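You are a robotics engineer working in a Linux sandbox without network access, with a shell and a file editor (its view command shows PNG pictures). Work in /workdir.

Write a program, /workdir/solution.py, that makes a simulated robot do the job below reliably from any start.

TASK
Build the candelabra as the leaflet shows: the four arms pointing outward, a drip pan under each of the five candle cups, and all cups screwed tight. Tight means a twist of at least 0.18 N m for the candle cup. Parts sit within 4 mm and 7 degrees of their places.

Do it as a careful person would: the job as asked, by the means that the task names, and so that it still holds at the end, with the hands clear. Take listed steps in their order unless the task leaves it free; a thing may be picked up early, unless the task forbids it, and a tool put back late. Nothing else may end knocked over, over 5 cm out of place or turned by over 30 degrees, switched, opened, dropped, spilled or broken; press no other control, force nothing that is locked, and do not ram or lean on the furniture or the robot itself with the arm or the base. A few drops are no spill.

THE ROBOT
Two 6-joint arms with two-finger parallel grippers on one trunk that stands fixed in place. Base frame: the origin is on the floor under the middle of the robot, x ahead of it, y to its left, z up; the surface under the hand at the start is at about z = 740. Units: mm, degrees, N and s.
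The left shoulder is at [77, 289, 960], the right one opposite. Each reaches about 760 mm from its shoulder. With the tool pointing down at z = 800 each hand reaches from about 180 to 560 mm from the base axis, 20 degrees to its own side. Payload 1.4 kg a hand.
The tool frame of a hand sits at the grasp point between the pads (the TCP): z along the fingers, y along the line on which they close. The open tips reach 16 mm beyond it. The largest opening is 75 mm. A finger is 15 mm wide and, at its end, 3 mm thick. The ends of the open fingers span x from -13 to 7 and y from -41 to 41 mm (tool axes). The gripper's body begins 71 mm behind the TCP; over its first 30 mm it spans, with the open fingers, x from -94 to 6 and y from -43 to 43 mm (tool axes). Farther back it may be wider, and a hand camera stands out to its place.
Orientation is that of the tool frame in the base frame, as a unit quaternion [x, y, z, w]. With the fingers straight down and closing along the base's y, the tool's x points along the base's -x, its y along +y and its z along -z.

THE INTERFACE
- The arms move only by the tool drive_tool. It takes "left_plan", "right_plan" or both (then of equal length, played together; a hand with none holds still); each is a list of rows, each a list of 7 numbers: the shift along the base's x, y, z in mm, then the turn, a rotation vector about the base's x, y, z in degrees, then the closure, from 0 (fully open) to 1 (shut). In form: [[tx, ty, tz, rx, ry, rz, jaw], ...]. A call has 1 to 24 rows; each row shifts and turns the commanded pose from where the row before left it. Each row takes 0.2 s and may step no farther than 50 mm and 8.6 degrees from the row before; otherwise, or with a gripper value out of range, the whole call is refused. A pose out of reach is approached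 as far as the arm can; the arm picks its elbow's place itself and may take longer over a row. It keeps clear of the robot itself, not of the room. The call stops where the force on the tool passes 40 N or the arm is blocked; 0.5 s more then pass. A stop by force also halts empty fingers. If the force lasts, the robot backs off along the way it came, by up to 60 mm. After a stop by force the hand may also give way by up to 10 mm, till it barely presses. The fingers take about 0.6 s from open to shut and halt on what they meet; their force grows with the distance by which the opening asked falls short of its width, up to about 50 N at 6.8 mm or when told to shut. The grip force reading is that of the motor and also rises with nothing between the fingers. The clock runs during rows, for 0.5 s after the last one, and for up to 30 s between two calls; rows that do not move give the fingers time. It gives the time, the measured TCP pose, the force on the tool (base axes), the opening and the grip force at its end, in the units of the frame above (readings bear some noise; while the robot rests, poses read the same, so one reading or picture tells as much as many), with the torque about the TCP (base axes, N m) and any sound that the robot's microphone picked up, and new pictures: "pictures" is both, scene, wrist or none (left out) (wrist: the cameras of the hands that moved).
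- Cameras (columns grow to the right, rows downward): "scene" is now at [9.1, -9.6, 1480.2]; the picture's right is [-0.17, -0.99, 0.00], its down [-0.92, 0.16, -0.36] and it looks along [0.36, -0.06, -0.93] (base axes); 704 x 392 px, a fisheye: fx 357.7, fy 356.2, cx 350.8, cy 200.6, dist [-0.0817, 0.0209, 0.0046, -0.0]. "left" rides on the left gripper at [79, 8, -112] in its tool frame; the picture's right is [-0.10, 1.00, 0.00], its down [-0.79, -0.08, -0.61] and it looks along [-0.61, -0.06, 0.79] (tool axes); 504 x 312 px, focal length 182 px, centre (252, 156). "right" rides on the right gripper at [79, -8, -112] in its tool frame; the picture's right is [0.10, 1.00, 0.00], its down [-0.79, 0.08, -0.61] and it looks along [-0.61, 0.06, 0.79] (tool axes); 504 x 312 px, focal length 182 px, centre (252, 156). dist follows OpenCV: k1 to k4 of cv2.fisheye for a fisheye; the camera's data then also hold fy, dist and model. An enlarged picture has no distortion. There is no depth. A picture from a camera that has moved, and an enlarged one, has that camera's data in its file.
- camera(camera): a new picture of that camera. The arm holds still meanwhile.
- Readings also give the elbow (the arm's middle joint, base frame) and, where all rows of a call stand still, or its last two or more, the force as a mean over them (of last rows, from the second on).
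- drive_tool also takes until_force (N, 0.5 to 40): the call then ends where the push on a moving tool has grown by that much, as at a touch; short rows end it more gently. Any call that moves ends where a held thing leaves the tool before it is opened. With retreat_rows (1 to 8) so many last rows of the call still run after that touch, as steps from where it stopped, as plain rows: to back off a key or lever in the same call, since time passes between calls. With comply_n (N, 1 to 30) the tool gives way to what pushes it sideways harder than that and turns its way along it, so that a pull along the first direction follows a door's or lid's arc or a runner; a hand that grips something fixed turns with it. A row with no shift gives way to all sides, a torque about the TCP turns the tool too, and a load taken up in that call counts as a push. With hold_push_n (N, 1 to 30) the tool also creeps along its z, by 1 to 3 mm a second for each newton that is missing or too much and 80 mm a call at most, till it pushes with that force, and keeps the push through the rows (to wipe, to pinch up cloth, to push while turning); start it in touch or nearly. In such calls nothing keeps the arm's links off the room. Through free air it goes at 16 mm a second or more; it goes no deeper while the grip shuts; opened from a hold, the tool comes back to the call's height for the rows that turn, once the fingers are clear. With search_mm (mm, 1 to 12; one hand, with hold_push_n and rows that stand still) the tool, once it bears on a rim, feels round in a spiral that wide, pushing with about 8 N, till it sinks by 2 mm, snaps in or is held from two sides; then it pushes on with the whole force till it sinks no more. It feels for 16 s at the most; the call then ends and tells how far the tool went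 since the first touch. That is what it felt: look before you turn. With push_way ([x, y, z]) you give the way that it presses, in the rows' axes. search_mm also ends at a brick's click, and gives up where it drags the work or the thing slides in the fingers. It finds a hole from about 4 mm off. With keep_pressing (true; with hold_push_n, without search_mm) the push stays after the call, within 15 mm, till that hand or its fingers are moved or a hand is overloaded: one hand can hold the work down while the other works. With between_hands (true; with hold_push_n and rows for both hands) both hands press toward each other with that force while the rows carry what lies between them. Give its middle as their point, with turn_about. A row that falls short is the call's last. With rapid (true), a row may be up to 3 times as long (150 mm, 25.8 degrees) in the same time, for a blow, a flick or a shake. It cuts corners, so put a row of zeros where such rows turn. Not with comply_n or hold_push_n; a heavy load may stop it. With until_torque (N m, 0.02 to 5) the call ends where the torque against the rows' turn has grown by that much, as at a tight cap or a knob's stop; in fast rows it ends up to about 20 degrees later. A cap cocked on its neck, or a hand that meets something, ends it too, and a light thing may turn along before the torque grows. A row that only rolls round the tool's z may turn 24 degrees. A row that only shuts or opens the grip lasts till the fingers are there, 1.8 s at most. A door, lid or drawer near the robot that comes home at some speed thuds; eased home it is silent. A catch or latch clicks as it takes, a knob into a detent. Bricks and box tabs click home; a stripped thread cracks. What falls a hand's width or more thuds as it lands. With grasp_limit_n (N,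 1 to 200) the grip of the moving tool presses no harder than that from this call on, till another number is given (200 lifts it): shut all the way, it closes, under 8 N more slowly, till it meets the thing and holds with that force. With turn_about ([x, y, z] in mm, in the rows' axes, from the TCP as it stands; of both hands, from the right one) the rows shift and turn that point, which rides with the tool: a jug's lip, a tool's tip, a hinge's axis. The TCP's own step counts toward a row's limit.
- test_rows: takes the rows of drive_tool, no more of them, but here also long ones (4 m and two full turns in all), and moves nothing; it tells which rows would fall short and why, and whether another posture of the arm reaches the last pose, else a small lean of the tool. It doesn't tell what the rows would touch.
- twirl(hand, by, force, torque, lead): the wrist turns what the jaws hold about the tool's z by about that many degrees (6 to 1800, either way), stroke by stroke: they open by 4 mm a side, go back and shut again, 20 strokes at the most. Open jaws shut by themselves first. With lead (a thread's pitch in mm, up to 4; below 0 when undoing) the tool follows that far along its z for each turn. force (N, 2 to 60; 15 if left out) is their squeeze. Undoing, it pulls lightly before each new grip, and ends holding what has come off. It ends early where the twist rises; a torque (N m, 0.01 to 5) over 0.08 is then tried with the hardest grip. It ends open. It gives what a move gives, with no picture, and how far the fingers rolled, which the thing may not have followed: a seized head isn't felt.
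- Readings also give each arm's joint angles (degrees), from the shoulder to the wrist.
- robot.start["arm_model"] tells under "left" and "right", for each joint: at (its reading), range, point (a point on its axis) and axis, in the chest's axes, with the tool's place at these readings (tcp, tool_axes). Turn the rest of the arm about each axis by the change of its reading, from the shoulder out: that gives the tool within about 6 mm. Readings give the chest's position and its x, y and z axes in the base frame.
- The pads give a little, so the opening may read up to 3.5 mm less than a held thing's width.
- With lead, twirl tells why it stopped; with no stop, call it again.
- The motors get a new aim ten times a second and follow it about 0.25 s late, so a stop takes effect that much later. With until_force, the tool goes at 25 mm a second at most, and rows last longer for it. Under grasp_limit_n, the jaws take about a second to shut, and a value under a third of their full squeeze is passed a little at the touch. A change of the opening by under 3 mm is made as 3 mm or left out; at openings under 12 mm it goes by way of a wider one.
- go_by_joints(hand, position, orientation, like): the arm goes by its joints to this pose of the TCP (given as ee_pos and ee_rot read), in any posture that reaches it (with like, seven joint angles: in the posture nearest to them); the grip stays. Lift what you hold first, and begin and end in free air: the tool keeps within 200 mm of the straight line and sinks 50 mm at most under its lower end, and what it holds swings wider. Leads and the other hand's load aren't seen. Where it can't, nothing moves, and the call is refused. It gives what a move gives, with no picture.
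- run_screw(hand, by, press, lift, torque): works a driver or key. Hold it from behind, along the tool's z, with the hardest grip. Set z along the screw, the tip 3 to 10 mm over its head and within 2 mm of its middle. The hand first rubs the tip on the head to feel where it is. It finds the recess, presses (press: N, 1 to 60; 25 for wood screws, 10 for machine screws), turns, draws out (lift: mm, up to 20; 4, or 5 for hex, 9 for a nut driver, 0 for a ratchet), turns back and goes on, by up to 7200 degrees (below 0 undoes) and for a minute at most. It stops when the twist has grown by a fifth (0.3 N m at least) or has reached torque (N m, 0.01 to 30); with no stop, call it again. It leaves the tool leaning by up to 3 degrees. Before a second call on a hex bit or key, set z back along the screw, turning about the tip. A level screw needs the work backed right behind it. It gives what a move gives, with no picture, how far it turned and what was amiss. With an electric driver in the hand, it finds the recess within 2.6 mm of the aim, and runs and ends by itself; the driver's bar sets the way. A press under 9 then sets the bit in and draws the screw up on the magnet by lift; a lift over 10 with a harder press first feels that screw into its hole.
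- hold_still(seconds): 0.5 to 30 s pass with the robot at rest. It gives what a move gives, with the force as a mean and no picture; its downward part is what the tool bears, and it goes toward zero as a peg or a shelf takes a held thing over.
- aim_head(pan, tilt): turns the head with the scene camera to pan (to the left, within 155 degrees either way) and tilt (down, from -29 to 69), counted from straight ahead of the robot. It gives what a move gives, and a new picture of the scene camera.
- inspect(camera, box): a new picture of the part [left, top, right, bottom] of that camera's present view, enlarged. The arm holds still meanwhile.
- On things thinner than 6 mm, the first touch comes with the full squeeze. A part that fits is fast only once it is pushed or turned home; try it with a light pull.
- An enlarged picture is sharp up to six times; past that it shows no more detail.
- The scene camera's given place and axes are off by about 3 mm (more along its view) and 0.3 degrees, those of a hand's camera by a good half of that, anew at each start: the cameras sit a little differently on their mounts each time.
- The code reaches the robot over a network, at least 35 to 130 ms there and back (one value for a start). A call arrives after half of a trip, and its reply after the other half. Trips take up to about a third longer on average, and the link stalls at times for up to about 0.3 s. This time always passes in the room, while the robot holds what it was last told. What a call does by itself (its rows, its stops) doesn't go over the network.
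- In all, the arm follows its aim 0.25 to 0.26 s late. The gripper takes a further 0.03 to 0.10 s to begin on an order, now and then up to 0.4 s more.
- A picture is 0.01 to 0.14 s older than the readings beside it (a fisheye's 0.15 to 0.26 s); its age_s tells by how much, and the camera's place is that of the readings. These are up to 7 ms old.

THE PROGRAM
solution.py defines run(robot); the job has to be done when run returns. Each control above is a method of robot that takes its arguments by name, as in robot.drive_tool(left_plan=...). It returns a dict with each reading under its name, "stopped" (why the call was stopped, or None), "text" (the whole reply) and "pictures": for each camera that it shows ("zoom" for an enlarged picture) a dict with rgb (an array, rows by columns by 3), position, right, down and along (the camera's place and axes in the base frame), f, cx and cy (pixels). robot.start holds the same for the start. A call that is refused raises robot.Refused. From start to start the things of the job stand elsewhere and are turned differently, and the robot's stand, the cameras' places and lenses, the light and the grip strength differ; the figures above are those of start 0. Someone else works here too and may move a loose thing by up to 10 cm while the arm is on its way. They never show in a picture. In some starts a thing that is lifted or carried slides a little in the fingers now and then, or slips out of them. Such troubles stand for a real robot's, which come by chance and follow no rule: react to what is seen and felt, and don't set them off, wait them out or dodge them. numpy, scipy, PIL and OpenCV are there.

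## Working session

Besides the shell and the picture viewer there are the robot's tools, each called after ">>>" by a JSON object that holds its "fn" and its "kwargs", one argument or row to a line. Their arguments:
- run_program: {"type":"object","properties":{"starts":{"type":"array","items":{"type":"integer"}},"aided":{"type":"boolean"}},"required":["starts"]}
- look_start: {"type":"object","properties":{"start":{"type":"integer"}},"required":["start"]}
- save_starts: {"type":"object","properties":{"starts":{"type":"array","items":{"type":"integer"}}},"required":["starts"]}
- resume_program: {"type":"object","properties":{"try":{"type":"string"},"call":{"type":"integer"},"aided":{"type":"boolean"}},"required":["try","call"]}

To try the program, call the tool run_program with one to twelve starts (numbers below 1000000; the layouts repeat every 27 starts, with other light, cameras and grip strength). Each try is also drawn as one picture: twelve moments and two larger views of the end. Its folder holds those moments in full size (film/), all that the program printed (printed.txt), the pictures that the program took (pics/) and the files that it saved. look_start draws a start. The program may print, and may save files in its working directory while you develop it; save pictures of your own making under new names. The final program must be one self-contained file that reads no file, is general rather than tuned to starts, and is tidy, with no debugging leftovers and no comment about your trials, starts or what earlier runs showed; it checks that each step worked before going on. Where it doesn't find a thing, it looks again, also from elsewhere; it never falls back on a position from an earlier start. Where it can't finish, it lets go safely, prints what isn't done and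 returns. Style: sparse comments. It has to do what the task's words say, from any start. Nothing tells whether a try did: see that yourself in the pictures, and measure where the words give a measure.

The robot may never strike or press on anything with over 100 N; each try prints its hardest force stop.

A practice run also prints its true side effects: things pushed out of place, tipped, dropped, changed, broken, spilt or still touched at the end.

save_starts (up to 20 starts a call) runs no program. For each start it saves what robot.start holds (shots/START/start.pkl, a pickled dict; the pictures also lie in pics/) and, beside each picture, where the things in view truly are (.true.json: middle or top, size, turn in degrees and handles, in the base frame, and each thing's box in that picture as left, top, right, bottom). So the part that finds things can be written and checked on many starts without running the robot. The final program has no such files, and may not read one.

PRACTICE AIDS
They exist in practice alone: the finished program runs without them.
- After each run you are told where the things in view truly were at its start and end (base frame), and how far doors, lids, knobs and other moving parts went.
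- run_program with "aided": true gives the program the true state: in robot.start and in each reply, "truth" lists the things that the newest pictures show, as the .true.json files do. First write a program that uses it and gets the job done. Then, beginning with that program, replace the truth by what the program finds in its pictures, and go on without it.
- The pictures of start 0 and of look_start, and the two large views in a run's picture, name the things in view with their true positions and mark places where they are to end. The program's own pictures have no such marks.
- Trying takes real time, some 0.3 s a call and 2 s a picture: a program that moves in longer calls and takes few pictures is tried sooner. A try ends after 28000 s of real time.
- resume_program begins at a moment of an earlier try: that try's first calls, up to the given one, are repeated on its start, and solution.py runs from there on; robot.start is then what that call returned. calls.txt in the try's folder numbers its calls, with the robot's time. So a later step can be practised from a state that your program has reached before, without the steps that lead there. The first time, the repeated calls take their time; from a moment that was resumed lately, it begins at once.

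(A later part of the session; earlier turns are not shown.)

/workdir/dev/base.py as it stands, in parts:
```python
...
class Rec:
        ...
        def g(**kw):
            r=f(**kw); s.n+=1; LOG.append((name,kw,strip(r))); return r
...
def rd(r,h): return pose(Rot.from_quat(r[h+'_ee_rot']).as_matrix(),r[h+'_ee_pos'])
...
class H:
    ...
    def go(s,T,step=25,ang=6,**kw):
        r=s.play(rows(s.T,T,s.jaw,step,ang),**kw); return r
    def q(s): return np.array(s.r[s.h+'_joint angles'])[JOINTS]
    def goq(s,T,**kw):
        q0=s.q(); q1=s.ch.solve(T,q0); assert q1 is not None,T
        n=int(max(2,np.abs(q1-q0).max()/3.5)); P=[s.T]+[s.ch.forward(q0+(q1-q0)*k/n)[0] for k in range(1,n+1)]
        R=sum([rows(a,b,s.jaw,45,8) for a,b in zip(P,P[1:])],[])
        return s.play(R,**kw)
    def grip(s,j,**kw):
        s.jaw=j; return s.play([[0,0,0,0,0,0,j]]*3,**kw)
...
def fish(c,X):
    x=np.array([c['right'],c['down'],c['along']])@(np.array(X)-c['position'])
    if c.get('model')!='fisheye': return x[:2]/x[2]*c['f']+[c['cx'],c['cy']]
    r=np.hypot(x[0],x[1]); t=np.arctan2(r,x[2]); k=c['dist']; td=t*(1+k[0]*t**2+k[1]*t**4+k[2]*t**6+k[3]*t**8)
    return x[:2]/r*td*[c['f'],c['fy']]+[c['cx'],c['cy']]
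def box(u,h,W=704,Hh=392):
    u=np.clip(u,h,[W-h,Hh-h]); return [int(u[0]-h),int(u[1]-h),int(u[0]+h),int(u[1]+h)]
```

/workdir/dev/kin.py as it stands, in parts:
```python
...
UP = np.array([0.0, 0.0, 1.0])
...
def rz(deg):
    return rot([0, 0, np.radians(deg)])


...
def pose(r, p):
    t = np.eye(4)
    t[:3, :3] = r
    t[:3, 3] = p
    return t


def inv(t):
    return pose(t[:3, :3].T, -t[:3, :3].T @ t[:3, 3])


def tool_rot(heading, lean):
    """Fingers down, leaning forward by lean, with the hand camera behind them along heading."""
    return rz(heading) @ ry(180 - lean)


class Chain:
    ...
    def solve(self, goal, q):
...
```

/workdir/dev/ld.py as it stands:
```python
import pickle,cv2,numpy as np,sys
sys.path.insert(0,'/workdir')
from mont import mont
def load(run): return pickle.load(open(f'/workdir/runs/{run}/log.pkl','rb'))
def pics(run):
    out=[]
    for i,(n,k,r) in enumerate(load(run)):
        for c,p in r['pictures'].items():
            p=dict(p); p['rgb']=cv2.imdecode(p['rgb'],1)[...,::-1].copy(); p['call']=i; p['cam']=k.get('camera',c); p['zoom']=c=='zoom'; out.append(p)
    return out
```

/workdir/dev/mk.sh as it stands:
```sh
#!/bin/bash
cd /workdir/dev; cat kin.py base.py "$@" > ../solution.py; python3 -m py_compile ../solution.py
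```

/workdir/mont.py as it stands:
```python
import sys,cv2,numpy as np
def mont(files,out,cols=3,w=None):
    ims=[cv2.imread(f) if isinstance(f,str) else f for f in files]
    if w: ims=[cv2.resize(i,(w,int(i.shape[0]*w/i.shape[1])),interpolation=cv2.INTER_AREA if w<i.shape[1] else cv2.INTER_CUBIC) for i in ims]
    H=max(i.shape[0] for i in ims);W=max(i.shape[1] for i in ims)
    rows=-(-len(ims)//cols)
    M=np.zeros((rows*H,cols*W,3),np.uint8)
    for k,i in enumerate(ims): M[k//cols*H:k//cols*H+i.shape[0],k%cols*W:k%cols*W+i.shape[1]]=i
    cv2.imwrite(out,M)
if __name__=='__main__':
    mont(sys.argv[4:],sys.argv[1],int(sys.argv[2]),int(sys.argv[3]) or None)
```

View /tmp/a.png

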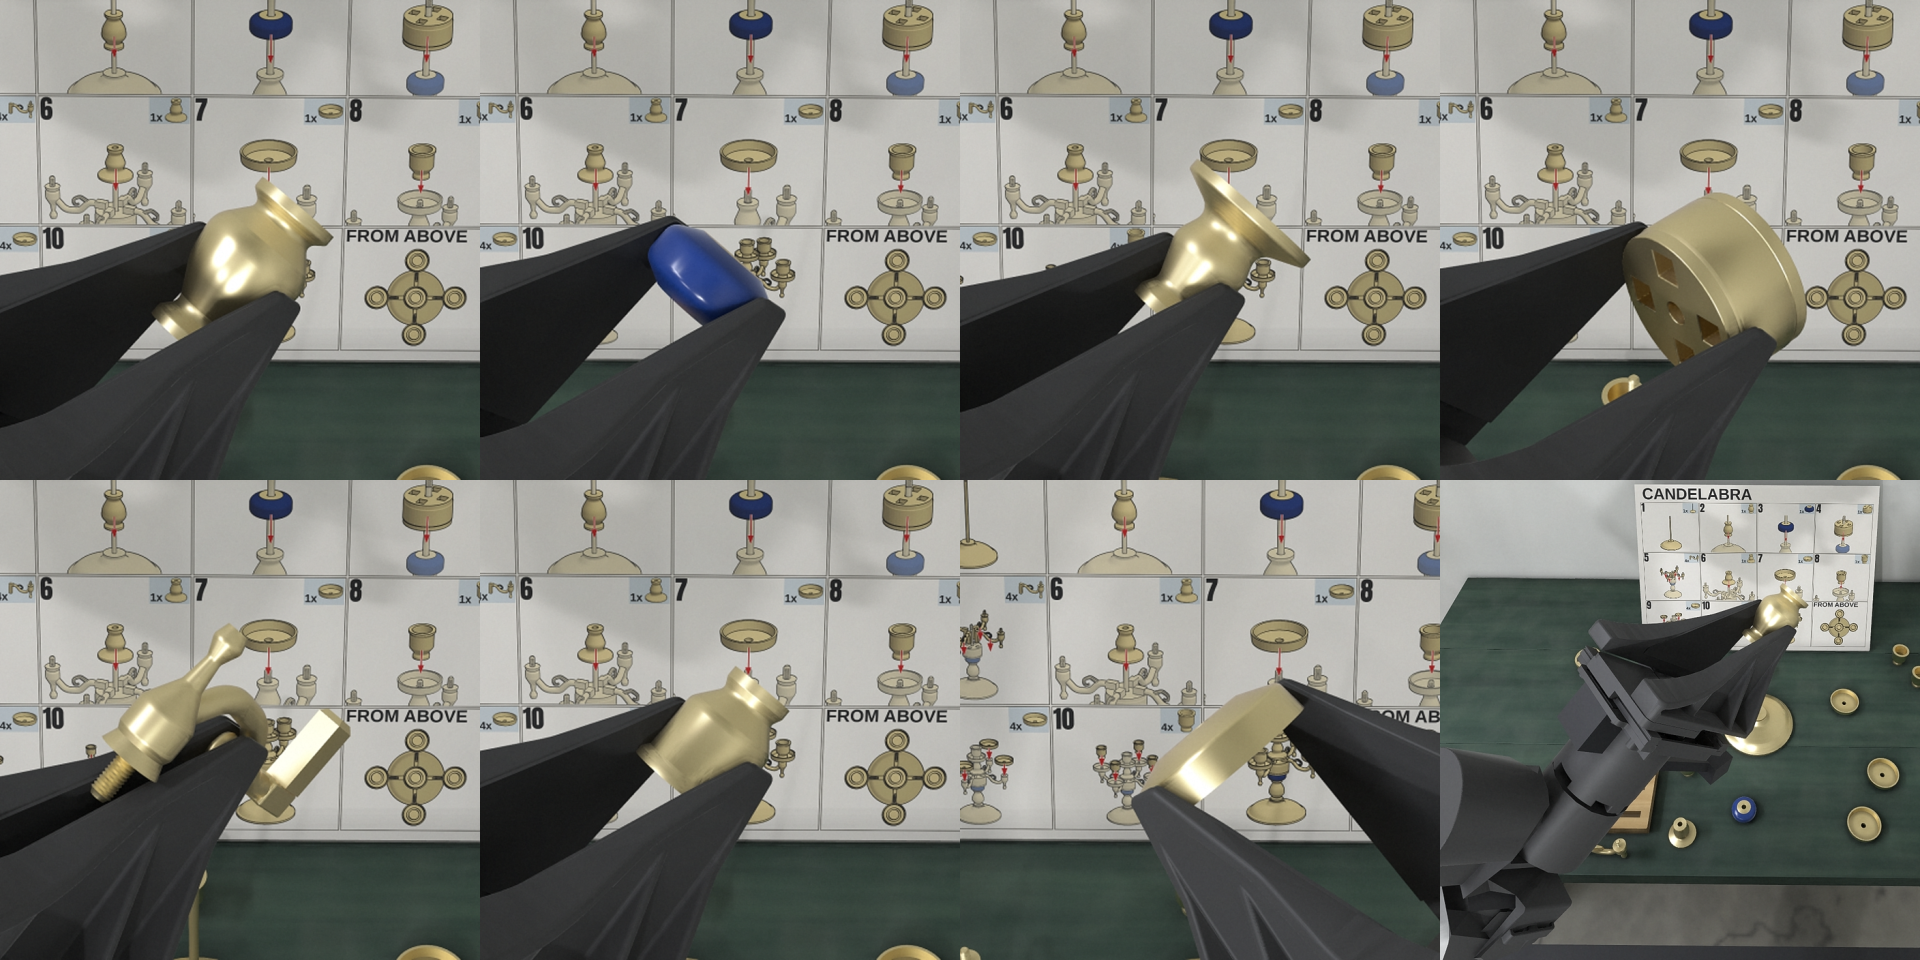

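View /tmp/b.png

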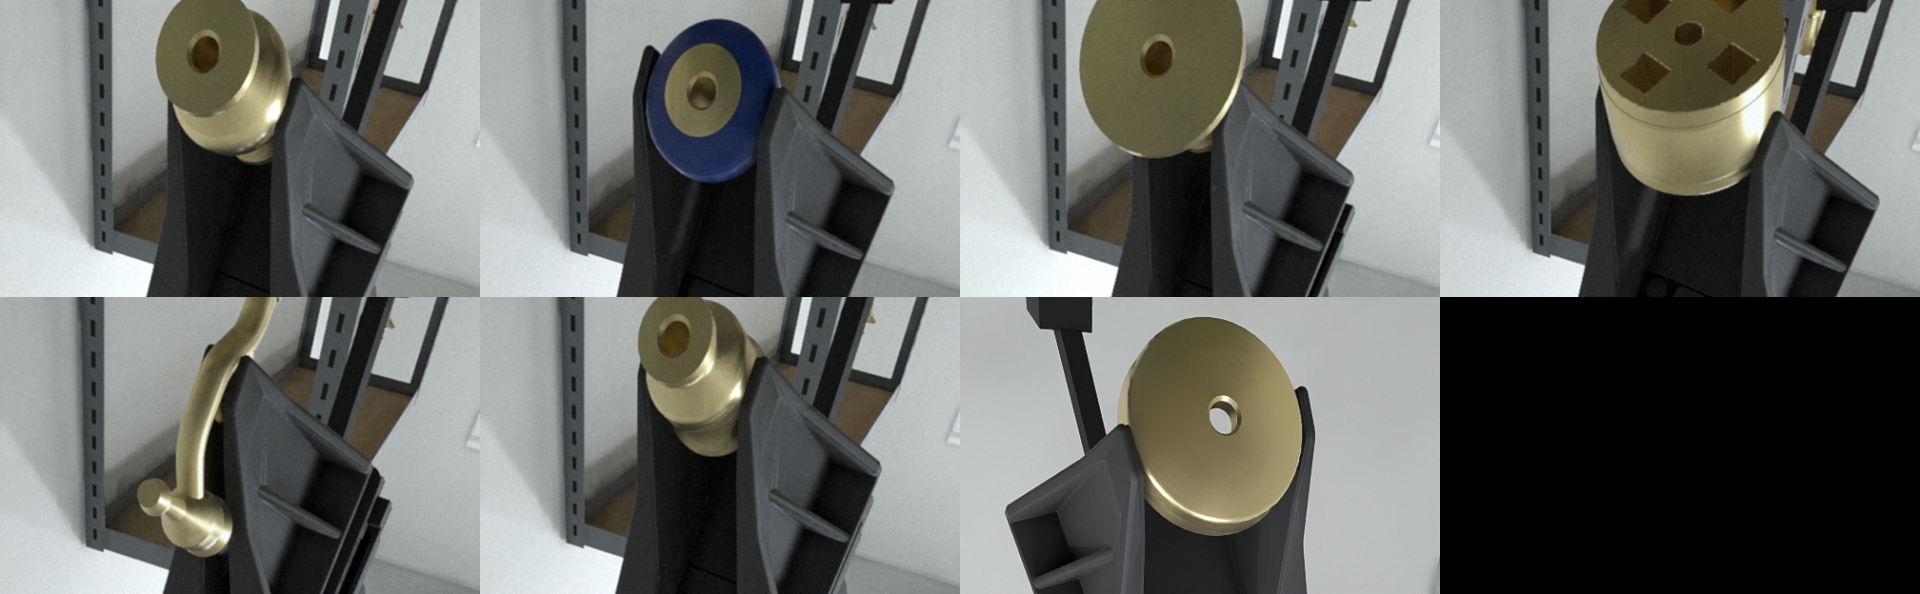

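View /tmp/c.png

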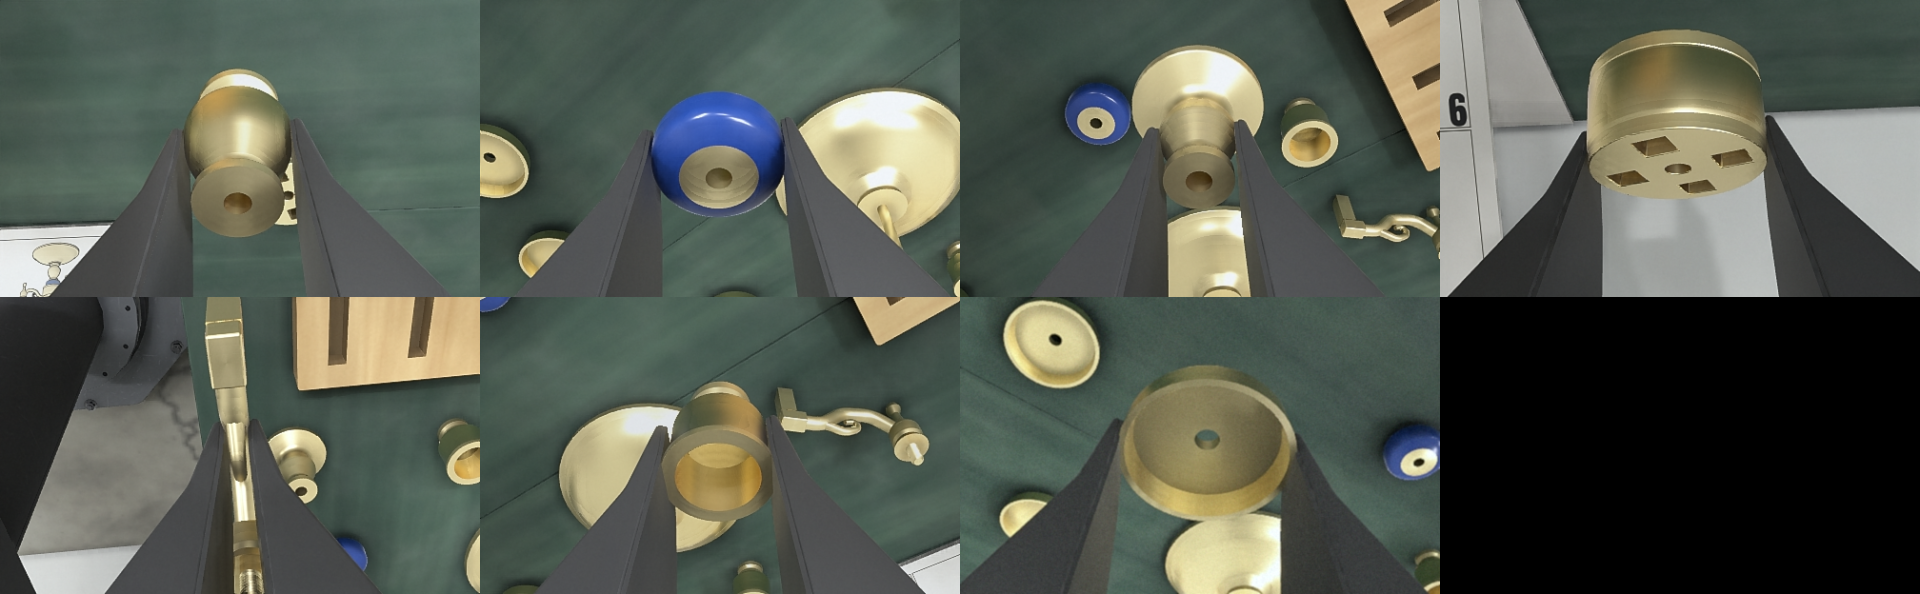

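```bash
cd /workdir/dev; cat > an2.py <<'E'
from ld import *
from kin import *
LOG=load('007_start0')
Z=[p for p in pics('007_start0') if p['zoom'] and p['cam']=='scene' and p['f']>2000]
out=[]
for p,da,name in zip(Z,[0]*7,'stem bead neck hub arm cup pan'.split()):
    r=LOG[p['call']][2]; i=p['call']
    while 'left_ee_rot' not in LOG[i][2]: i-=1
    h='right' if name=='pan' else 'left'
    t=[t for t in r['truth'] if t['centre'][2]>1100][0]; c=np.array(t['centre'])
    Rt=Rot.from_quat(LOG[i][2][h+'_ee_rot']).as_matrix()
    up=-Rt[:,2] if name!='hub' else Rt@tool_rot(0,30).T@UP
    v=c-p['position']; v/=np.linalg.norm(v); print(name,t,np.degrees(np.arcsin(up@v)))
    up=up-v*(up@v); up/=np.linalg.norm(up); rt=np.cross(v,up)
    s=10; g=(np.arange(640)-320)/s
    X=c+g[None,:,None]*rt-g[:,None,None]*up
    x=(X-p['position'])@np.array([p['right'],p['down'],p['along']]).T
    u=(x[...,:2]/x[...,2:]*p['f']+[p['cx']-.5,p['cy']-.5]).astype(np.float32)
    im=cv2.remap(p['rgb'][...,::-1],u[...,0],u[...,1],cv2.INTER_CUBIC)
    ov=im.copy()
    for k in range(20,640,50):
        cv2.line(ov,(k,0),(k,640),(255,0,0),1); cv2.line(ov,(0,k),(640,k),(255,0,0),1)
    im=cv2.addWeighted(im,.75,ov,.25,0); out.append(im)
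mont([out[i] for i in (0,1,2,5,6,4)],'/tmp/a.png',3)
E
python3 an2.py
```

```text
stem {'name': 'chased stem', 'centre': [281.0, -8.0, 1239.0], 'size': [30.0, 30.0, 45.0], 'yaw': 43.0, 'tilt': 124, 'foot_top_z': [1213.0, 1265.0]} 1.8497594451172197
bead {'name': 'blue bead', 'centre': [279.0, -5.0, 1237.0], 'size': [35.0, 35.0, 18.0], 'yaw': -13.0, 'tilt': 123, 'foot_top_z': [1213.0, 1261.0]} 2.3951782559766235
neck {'name': 'flanged neck', 'centre': [283.0, -9.0, 1242.0], 'size': [39.0, 39.0, 36.0], 'yaw': 109.0, 'tilt': 123, 'foot_top_z': [1213.0, 1271.0]} 1.1266597999860666
hub {'name': 'arm hub', 'centre': [288.0, -17.0, 1225.0], 'size': [46.0, 46.0, 26.0], 'yaw': 43.0, 'tilt': 91, 'foot_top_z': [1196.0, 1254.0]} -26.198310214128483
arm {'name': 'scrolled arm', 'centre': [279.0, -3.0, 1242.0], 'size': [75.0, 17.0, 52.0], 'yaw': 127.0, 'tilt': 125, 'foot_top_z': [1196.0, 1288.0]} 2.67152049753171Traceback (most recent call last):
  File "/workdir/dev/an2.py", line 10, in <module>
    t=[t for t in r['truth'] if t['centre'][2]>1100][0]; c=np.array(t['centre'])
      ~~~~~~~~~~~~~~~~~~~~~~~~~~~~~~~~~~~~~~~~~~~~~~^^^
IndexError: list index out of range
```

View /tmp/a.png

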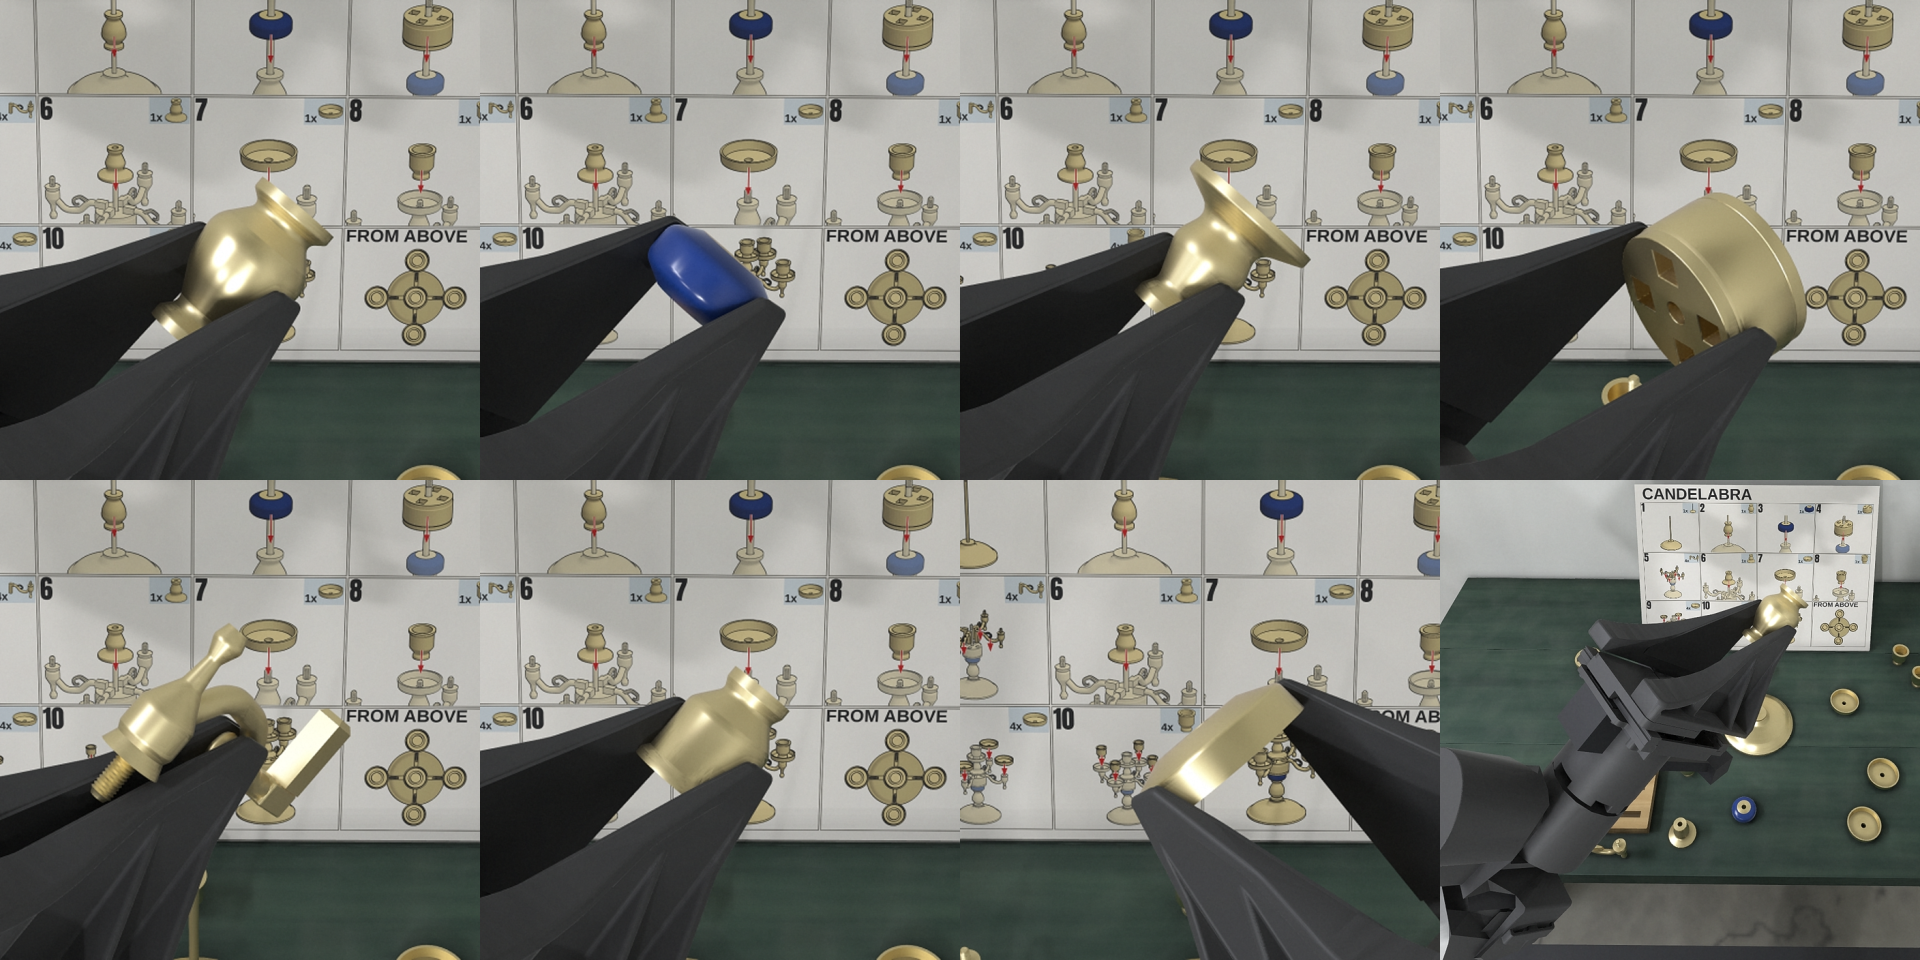

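```bash
cd /workdir/dev; sed -i "s/t=\[t for t in r\['truth'\] if t\['centre'\]\[2\]>1100\]\[0\]/t=([t for t in r['truth'] if t['centre'][2]>1100]+[{'centre':[282.,-8,1241]}])[0]/; s/print(name,t,/print(name,/" an2.py; python3 an2.py
```

```text
stem 1.8497594451172197
bead 2.3951782559766235
neck 1.1266597999860666
hub -26.198310214128483
arm 2.67152049753171
cup 2.3801010283022426
pan 3.046229608301969
```

View /tmp/a.png

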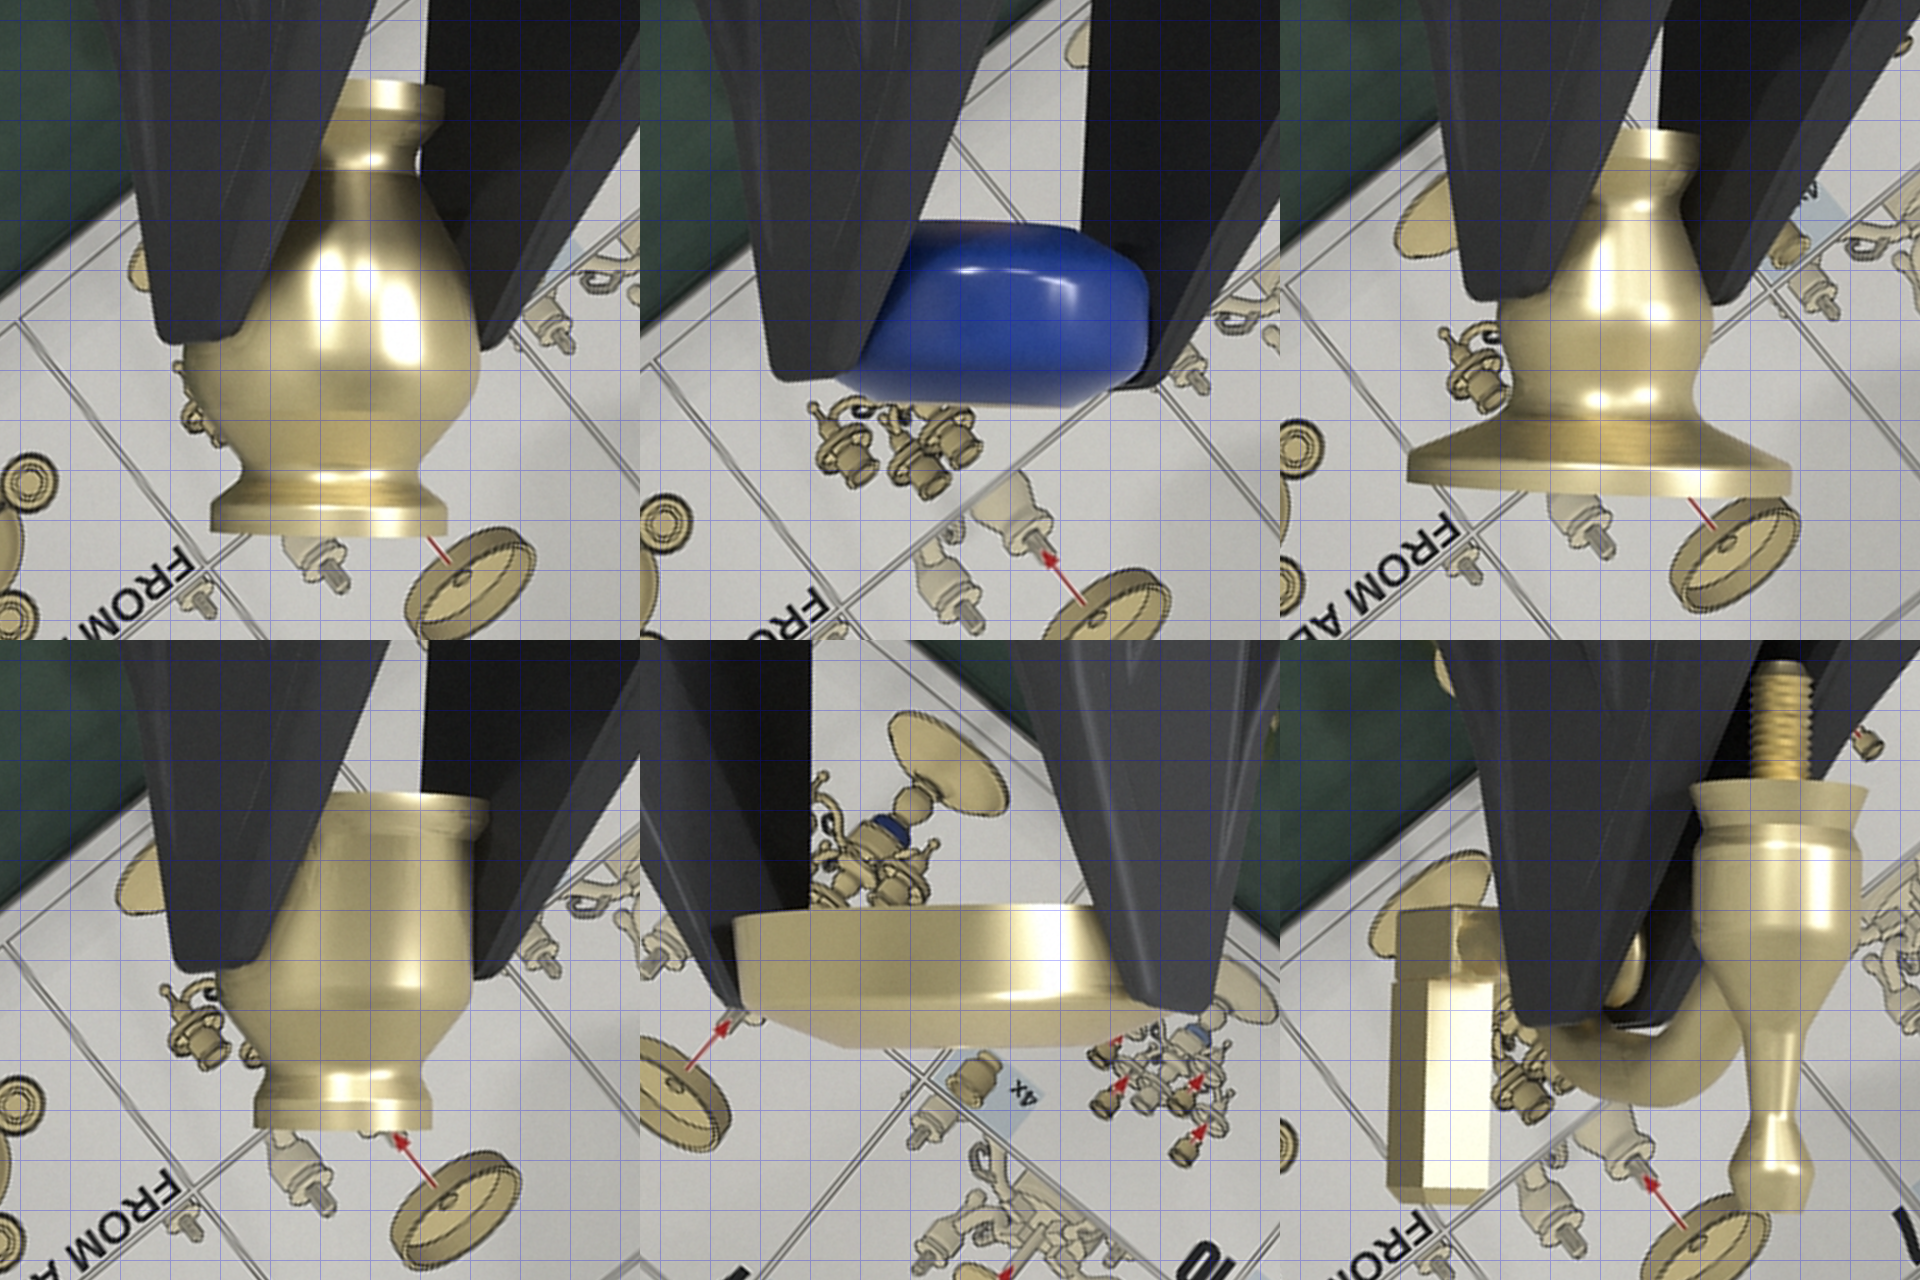

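```bash
cd /workdir/dev; cat >> base.py <<'E'
def campose(c): return pose(np.array([c['right'],c['down'],c['along']]).T,c['position'])
def aim(A,X,dist,hd,elev,off=22):
    M=inv(rd(A.robot.start,A.h))@campose(A.robot.start['pictures'][A.h])
    Rr=tool_rot(hd,90-elev+off-37.5); d=rz(hd)@np.array([np.cos(np.radians(elev)),0,-np.sin(np.radians(elev))])
    return pose(Rr,np.array(X)-dist*d-Rr@M[:3,3])
def zbox(u,k=6):
    h=np.array([252,156])/k; u=np.clip(u,h,[504,312]-h); return [float(v) for v in np.round(np.r_[u-h,u+h])]
def snap(A,X,k):
    M=inv(rd(A.robot.start,A.h))@campose(A.robot.start['pictures'][A.h]); x=(inv(A.T@M)@np.r_[X,1])
    return A.robot.inspect(camera=A.h,box=zbox(x[:2]/x[2]*181.8+[252,156-6],k))
E
cat > e3.py <<'E'
def main(robot):
    L=H(robot,'left'); R=H(robot,'right')
    R.go(pose(tool_rot(0,0),[250,-400,980]))
    def view(A,X,dist,hd,el,k,off=22):
        T=aim(A,X,dist,hd,el,off); print(np.round(T[:3,3]))
        U=A.T.copy(); U[2,3]=max(U[2,3],900); A.go(U)
        U=T.copy(); U[2,3]=max(U[2,3],900); A.goq(U); A.go(T); snap(A,X,k)
    view(L,[369,349,766],150,0,28,2.6,18)
    view(L,[369,349,766],170,0,60,3)
    view(L,[369,349,766],170,50,50,3)
    view(L,[369,349,766],170,-50,50,3)
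    view(L,[400,225,750],260,0,60,1.5)
    view(L,[400,225,750],230,-40,35,1.5)
    view(L,[501,292,762],170,10,35,4)
    view(L,[615,312,753],180,0,40,4)
    view(L,[615,312,753],190,0,50,4,28)
    view(L,[499,8,760],250,-40,25,2)
    view(L,[499,8,760],300,-30,55,2.4)
    view(L,[499,8,910],170,-40,15,6)
    view(L,[415,114,760],160,-40,45,5)
    view(L,[321,112,760],160,-60,45,5)
    view(L,[353,26,750],160,-50,45,5)
    L.goq(pose(tool_rot(0,0),[300,300,980]))
    view(R,[333,-146,745],160,40,30,4)
    view(R,[333,-146,745],160,40,70,4)
    R.goq(pose(tool_rot(0,0),[250,-400,980]))
    sc=robot.aim_head(pan=0,tilt=55)['pictures']['scene']
    P=np.array([380,0,1000.]); v=P-sc['position']; v/=np.linalg.norm(v)
    z=np.array([0,-1.,0]); x=v; y=np.cross(z,x)
    for Rr in (np.array([x,y,z]).T, np.array([y,-x,z]).T):
        T=pose(Rr,P+[0,-70,0])
        if L.ch.solve(T,L.q()) is None: T=pose(Rr@rz(180),P+[0,-70,0])
        for j in (0,1):
            L.jaw=j; L.goq(T); robot.inspect(camera='scene',box=box(fish(sc,P+[0,30,0]),100))
    for j in (0,.33,.66,1):
        L.grip(j,pictures='wrist')
E
./mk.sh e3.py
```

```text
(no output)
```

>>> {"fn": "run_program", "kwargs": {
  "starts": [0],
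  "aided": true
}}

```text
start 0: the program ran to its end; ended at 135 s after 87 calls; force stops 0; side effects: none; picture: runs/008_start0/film.png
truly, at the start (base frame, mm): candelabra foot middle [499.0, 8.0, 830.0], turned -80.0 degrees; chased stem middle [501.0, 292.0, 762.0], turned 85.0 degrees; blue bead middle [353.0, 26.0, 749.0], turned 118.0 degrees; arm hub middle [615.0, 312.0, 753.0], turned 19.0 degrees; flanged neck middle [321.0, 112.0, 758.0], turned -18.0 degrees; scrolled arm middle [510.0, 131.0, 766.0], turned 48.0 degrees; drip pan middle [410.0, -184.0, 746.0], turned -93.0 degrees; scrolled arm middle [292.0, 217.0, 766.0], turned -91.0 degrees; drip pan middle [333.0, -146.0, 746.0], turned -94.0 degrees; scrolled arm middle [369.0, 349.0, 766.0], turned 91.0 degrees; drip pan middle [349.0, -363.0, 746.0], turned -25.0 degrees; scrolled arm middle [432.0, 279.0, 766.0], turned 2.0 degrees; drip pan middle [538.0, -139.0, 746.0], turned -68.0 degrees; drip pan middle [442.0, -301.0, 746.0], turned 140.0 degrees; candle cup middle [583.0, -273.0, 756.0], turned 173.0 degrees; candle cup middle [600.0, 16.0, 756.0], turned 60.0 degrees
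truly, at the end (base frame, mm): candelabra foot middle [499.0, 8.0, 830.0], turned -80.0 degrees; blue bead middle [353.0, 26.0, 749.0], turned 118.0 degrees; arm hub middle [615.0, 312.0, 753.0], turned 19.0 degrees; flanged neck middle [321.0, 112.0, 758.0], turned -18.0 degrees; scrolled arm middle [510.0, 131.0, 766.0], turned 48.0 degrees; drip pan middle [410.0, -184.0, 746.0], turned -93.0 degrees; scrolled arm middle [292.0, 217.0, 766.0], turned -91.0 degrees; drip pan middle [333.0, -146.0, 746.0], turned -94.0 degrees; scrolled arm middle [369.0, 349.0, 766.0], turned 91.0 degrees; drip pan middle [349.0, -363.0, 746.0], turned -25.0 degrees; scrolled arm middle [432.0, 279.0, 766.0], turned 2.0 degrees; drip pan middle [538.0, -139.0, 746.0], turned -68.0 degrees; drip pan middle [442.0, -301.0, 746.0], turned 140.0 degrees; candle cup middle [583.0, -273.0, 756.0], turned 173.0 degrees; candle cup middle [600.0, 16.0, 756.0], turned 60.0 degrees; candle cup middle [415.0, 114.0, 756.0], turned 76.0 degrees
[371. 341. 808.]
[389. 341. 825.]
[381. 351. 827.]
[369. 337. 827.]
[375. 217. 887.]
[352. 255. 846.]
[496. 283. 824.]
[606. 304. 822.]
[618. 304. 843.]
[425.  60. 853.]
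[444.  31. 927.]
[473.  20. 966.]
[419. 101. 815.]
[320.  99. 815.]
[354.  13. 805.]
[ 326. -142.  800.]
[ 353. -119.  789.]
```

```bash
cd /workdir/dev; python3 - <<'E'
from ld import *
Z=[p for p in pics('008_start0') if p['zoom']]
mont([z['rgb'][...,::-1] for z in Z[:17]],'/tmp/a.png',3)
mont([z['rgb'][...,::-1] for z in Z[17:]],'/tmp/b.png',2,600)
E
```

```text
(no output)
```

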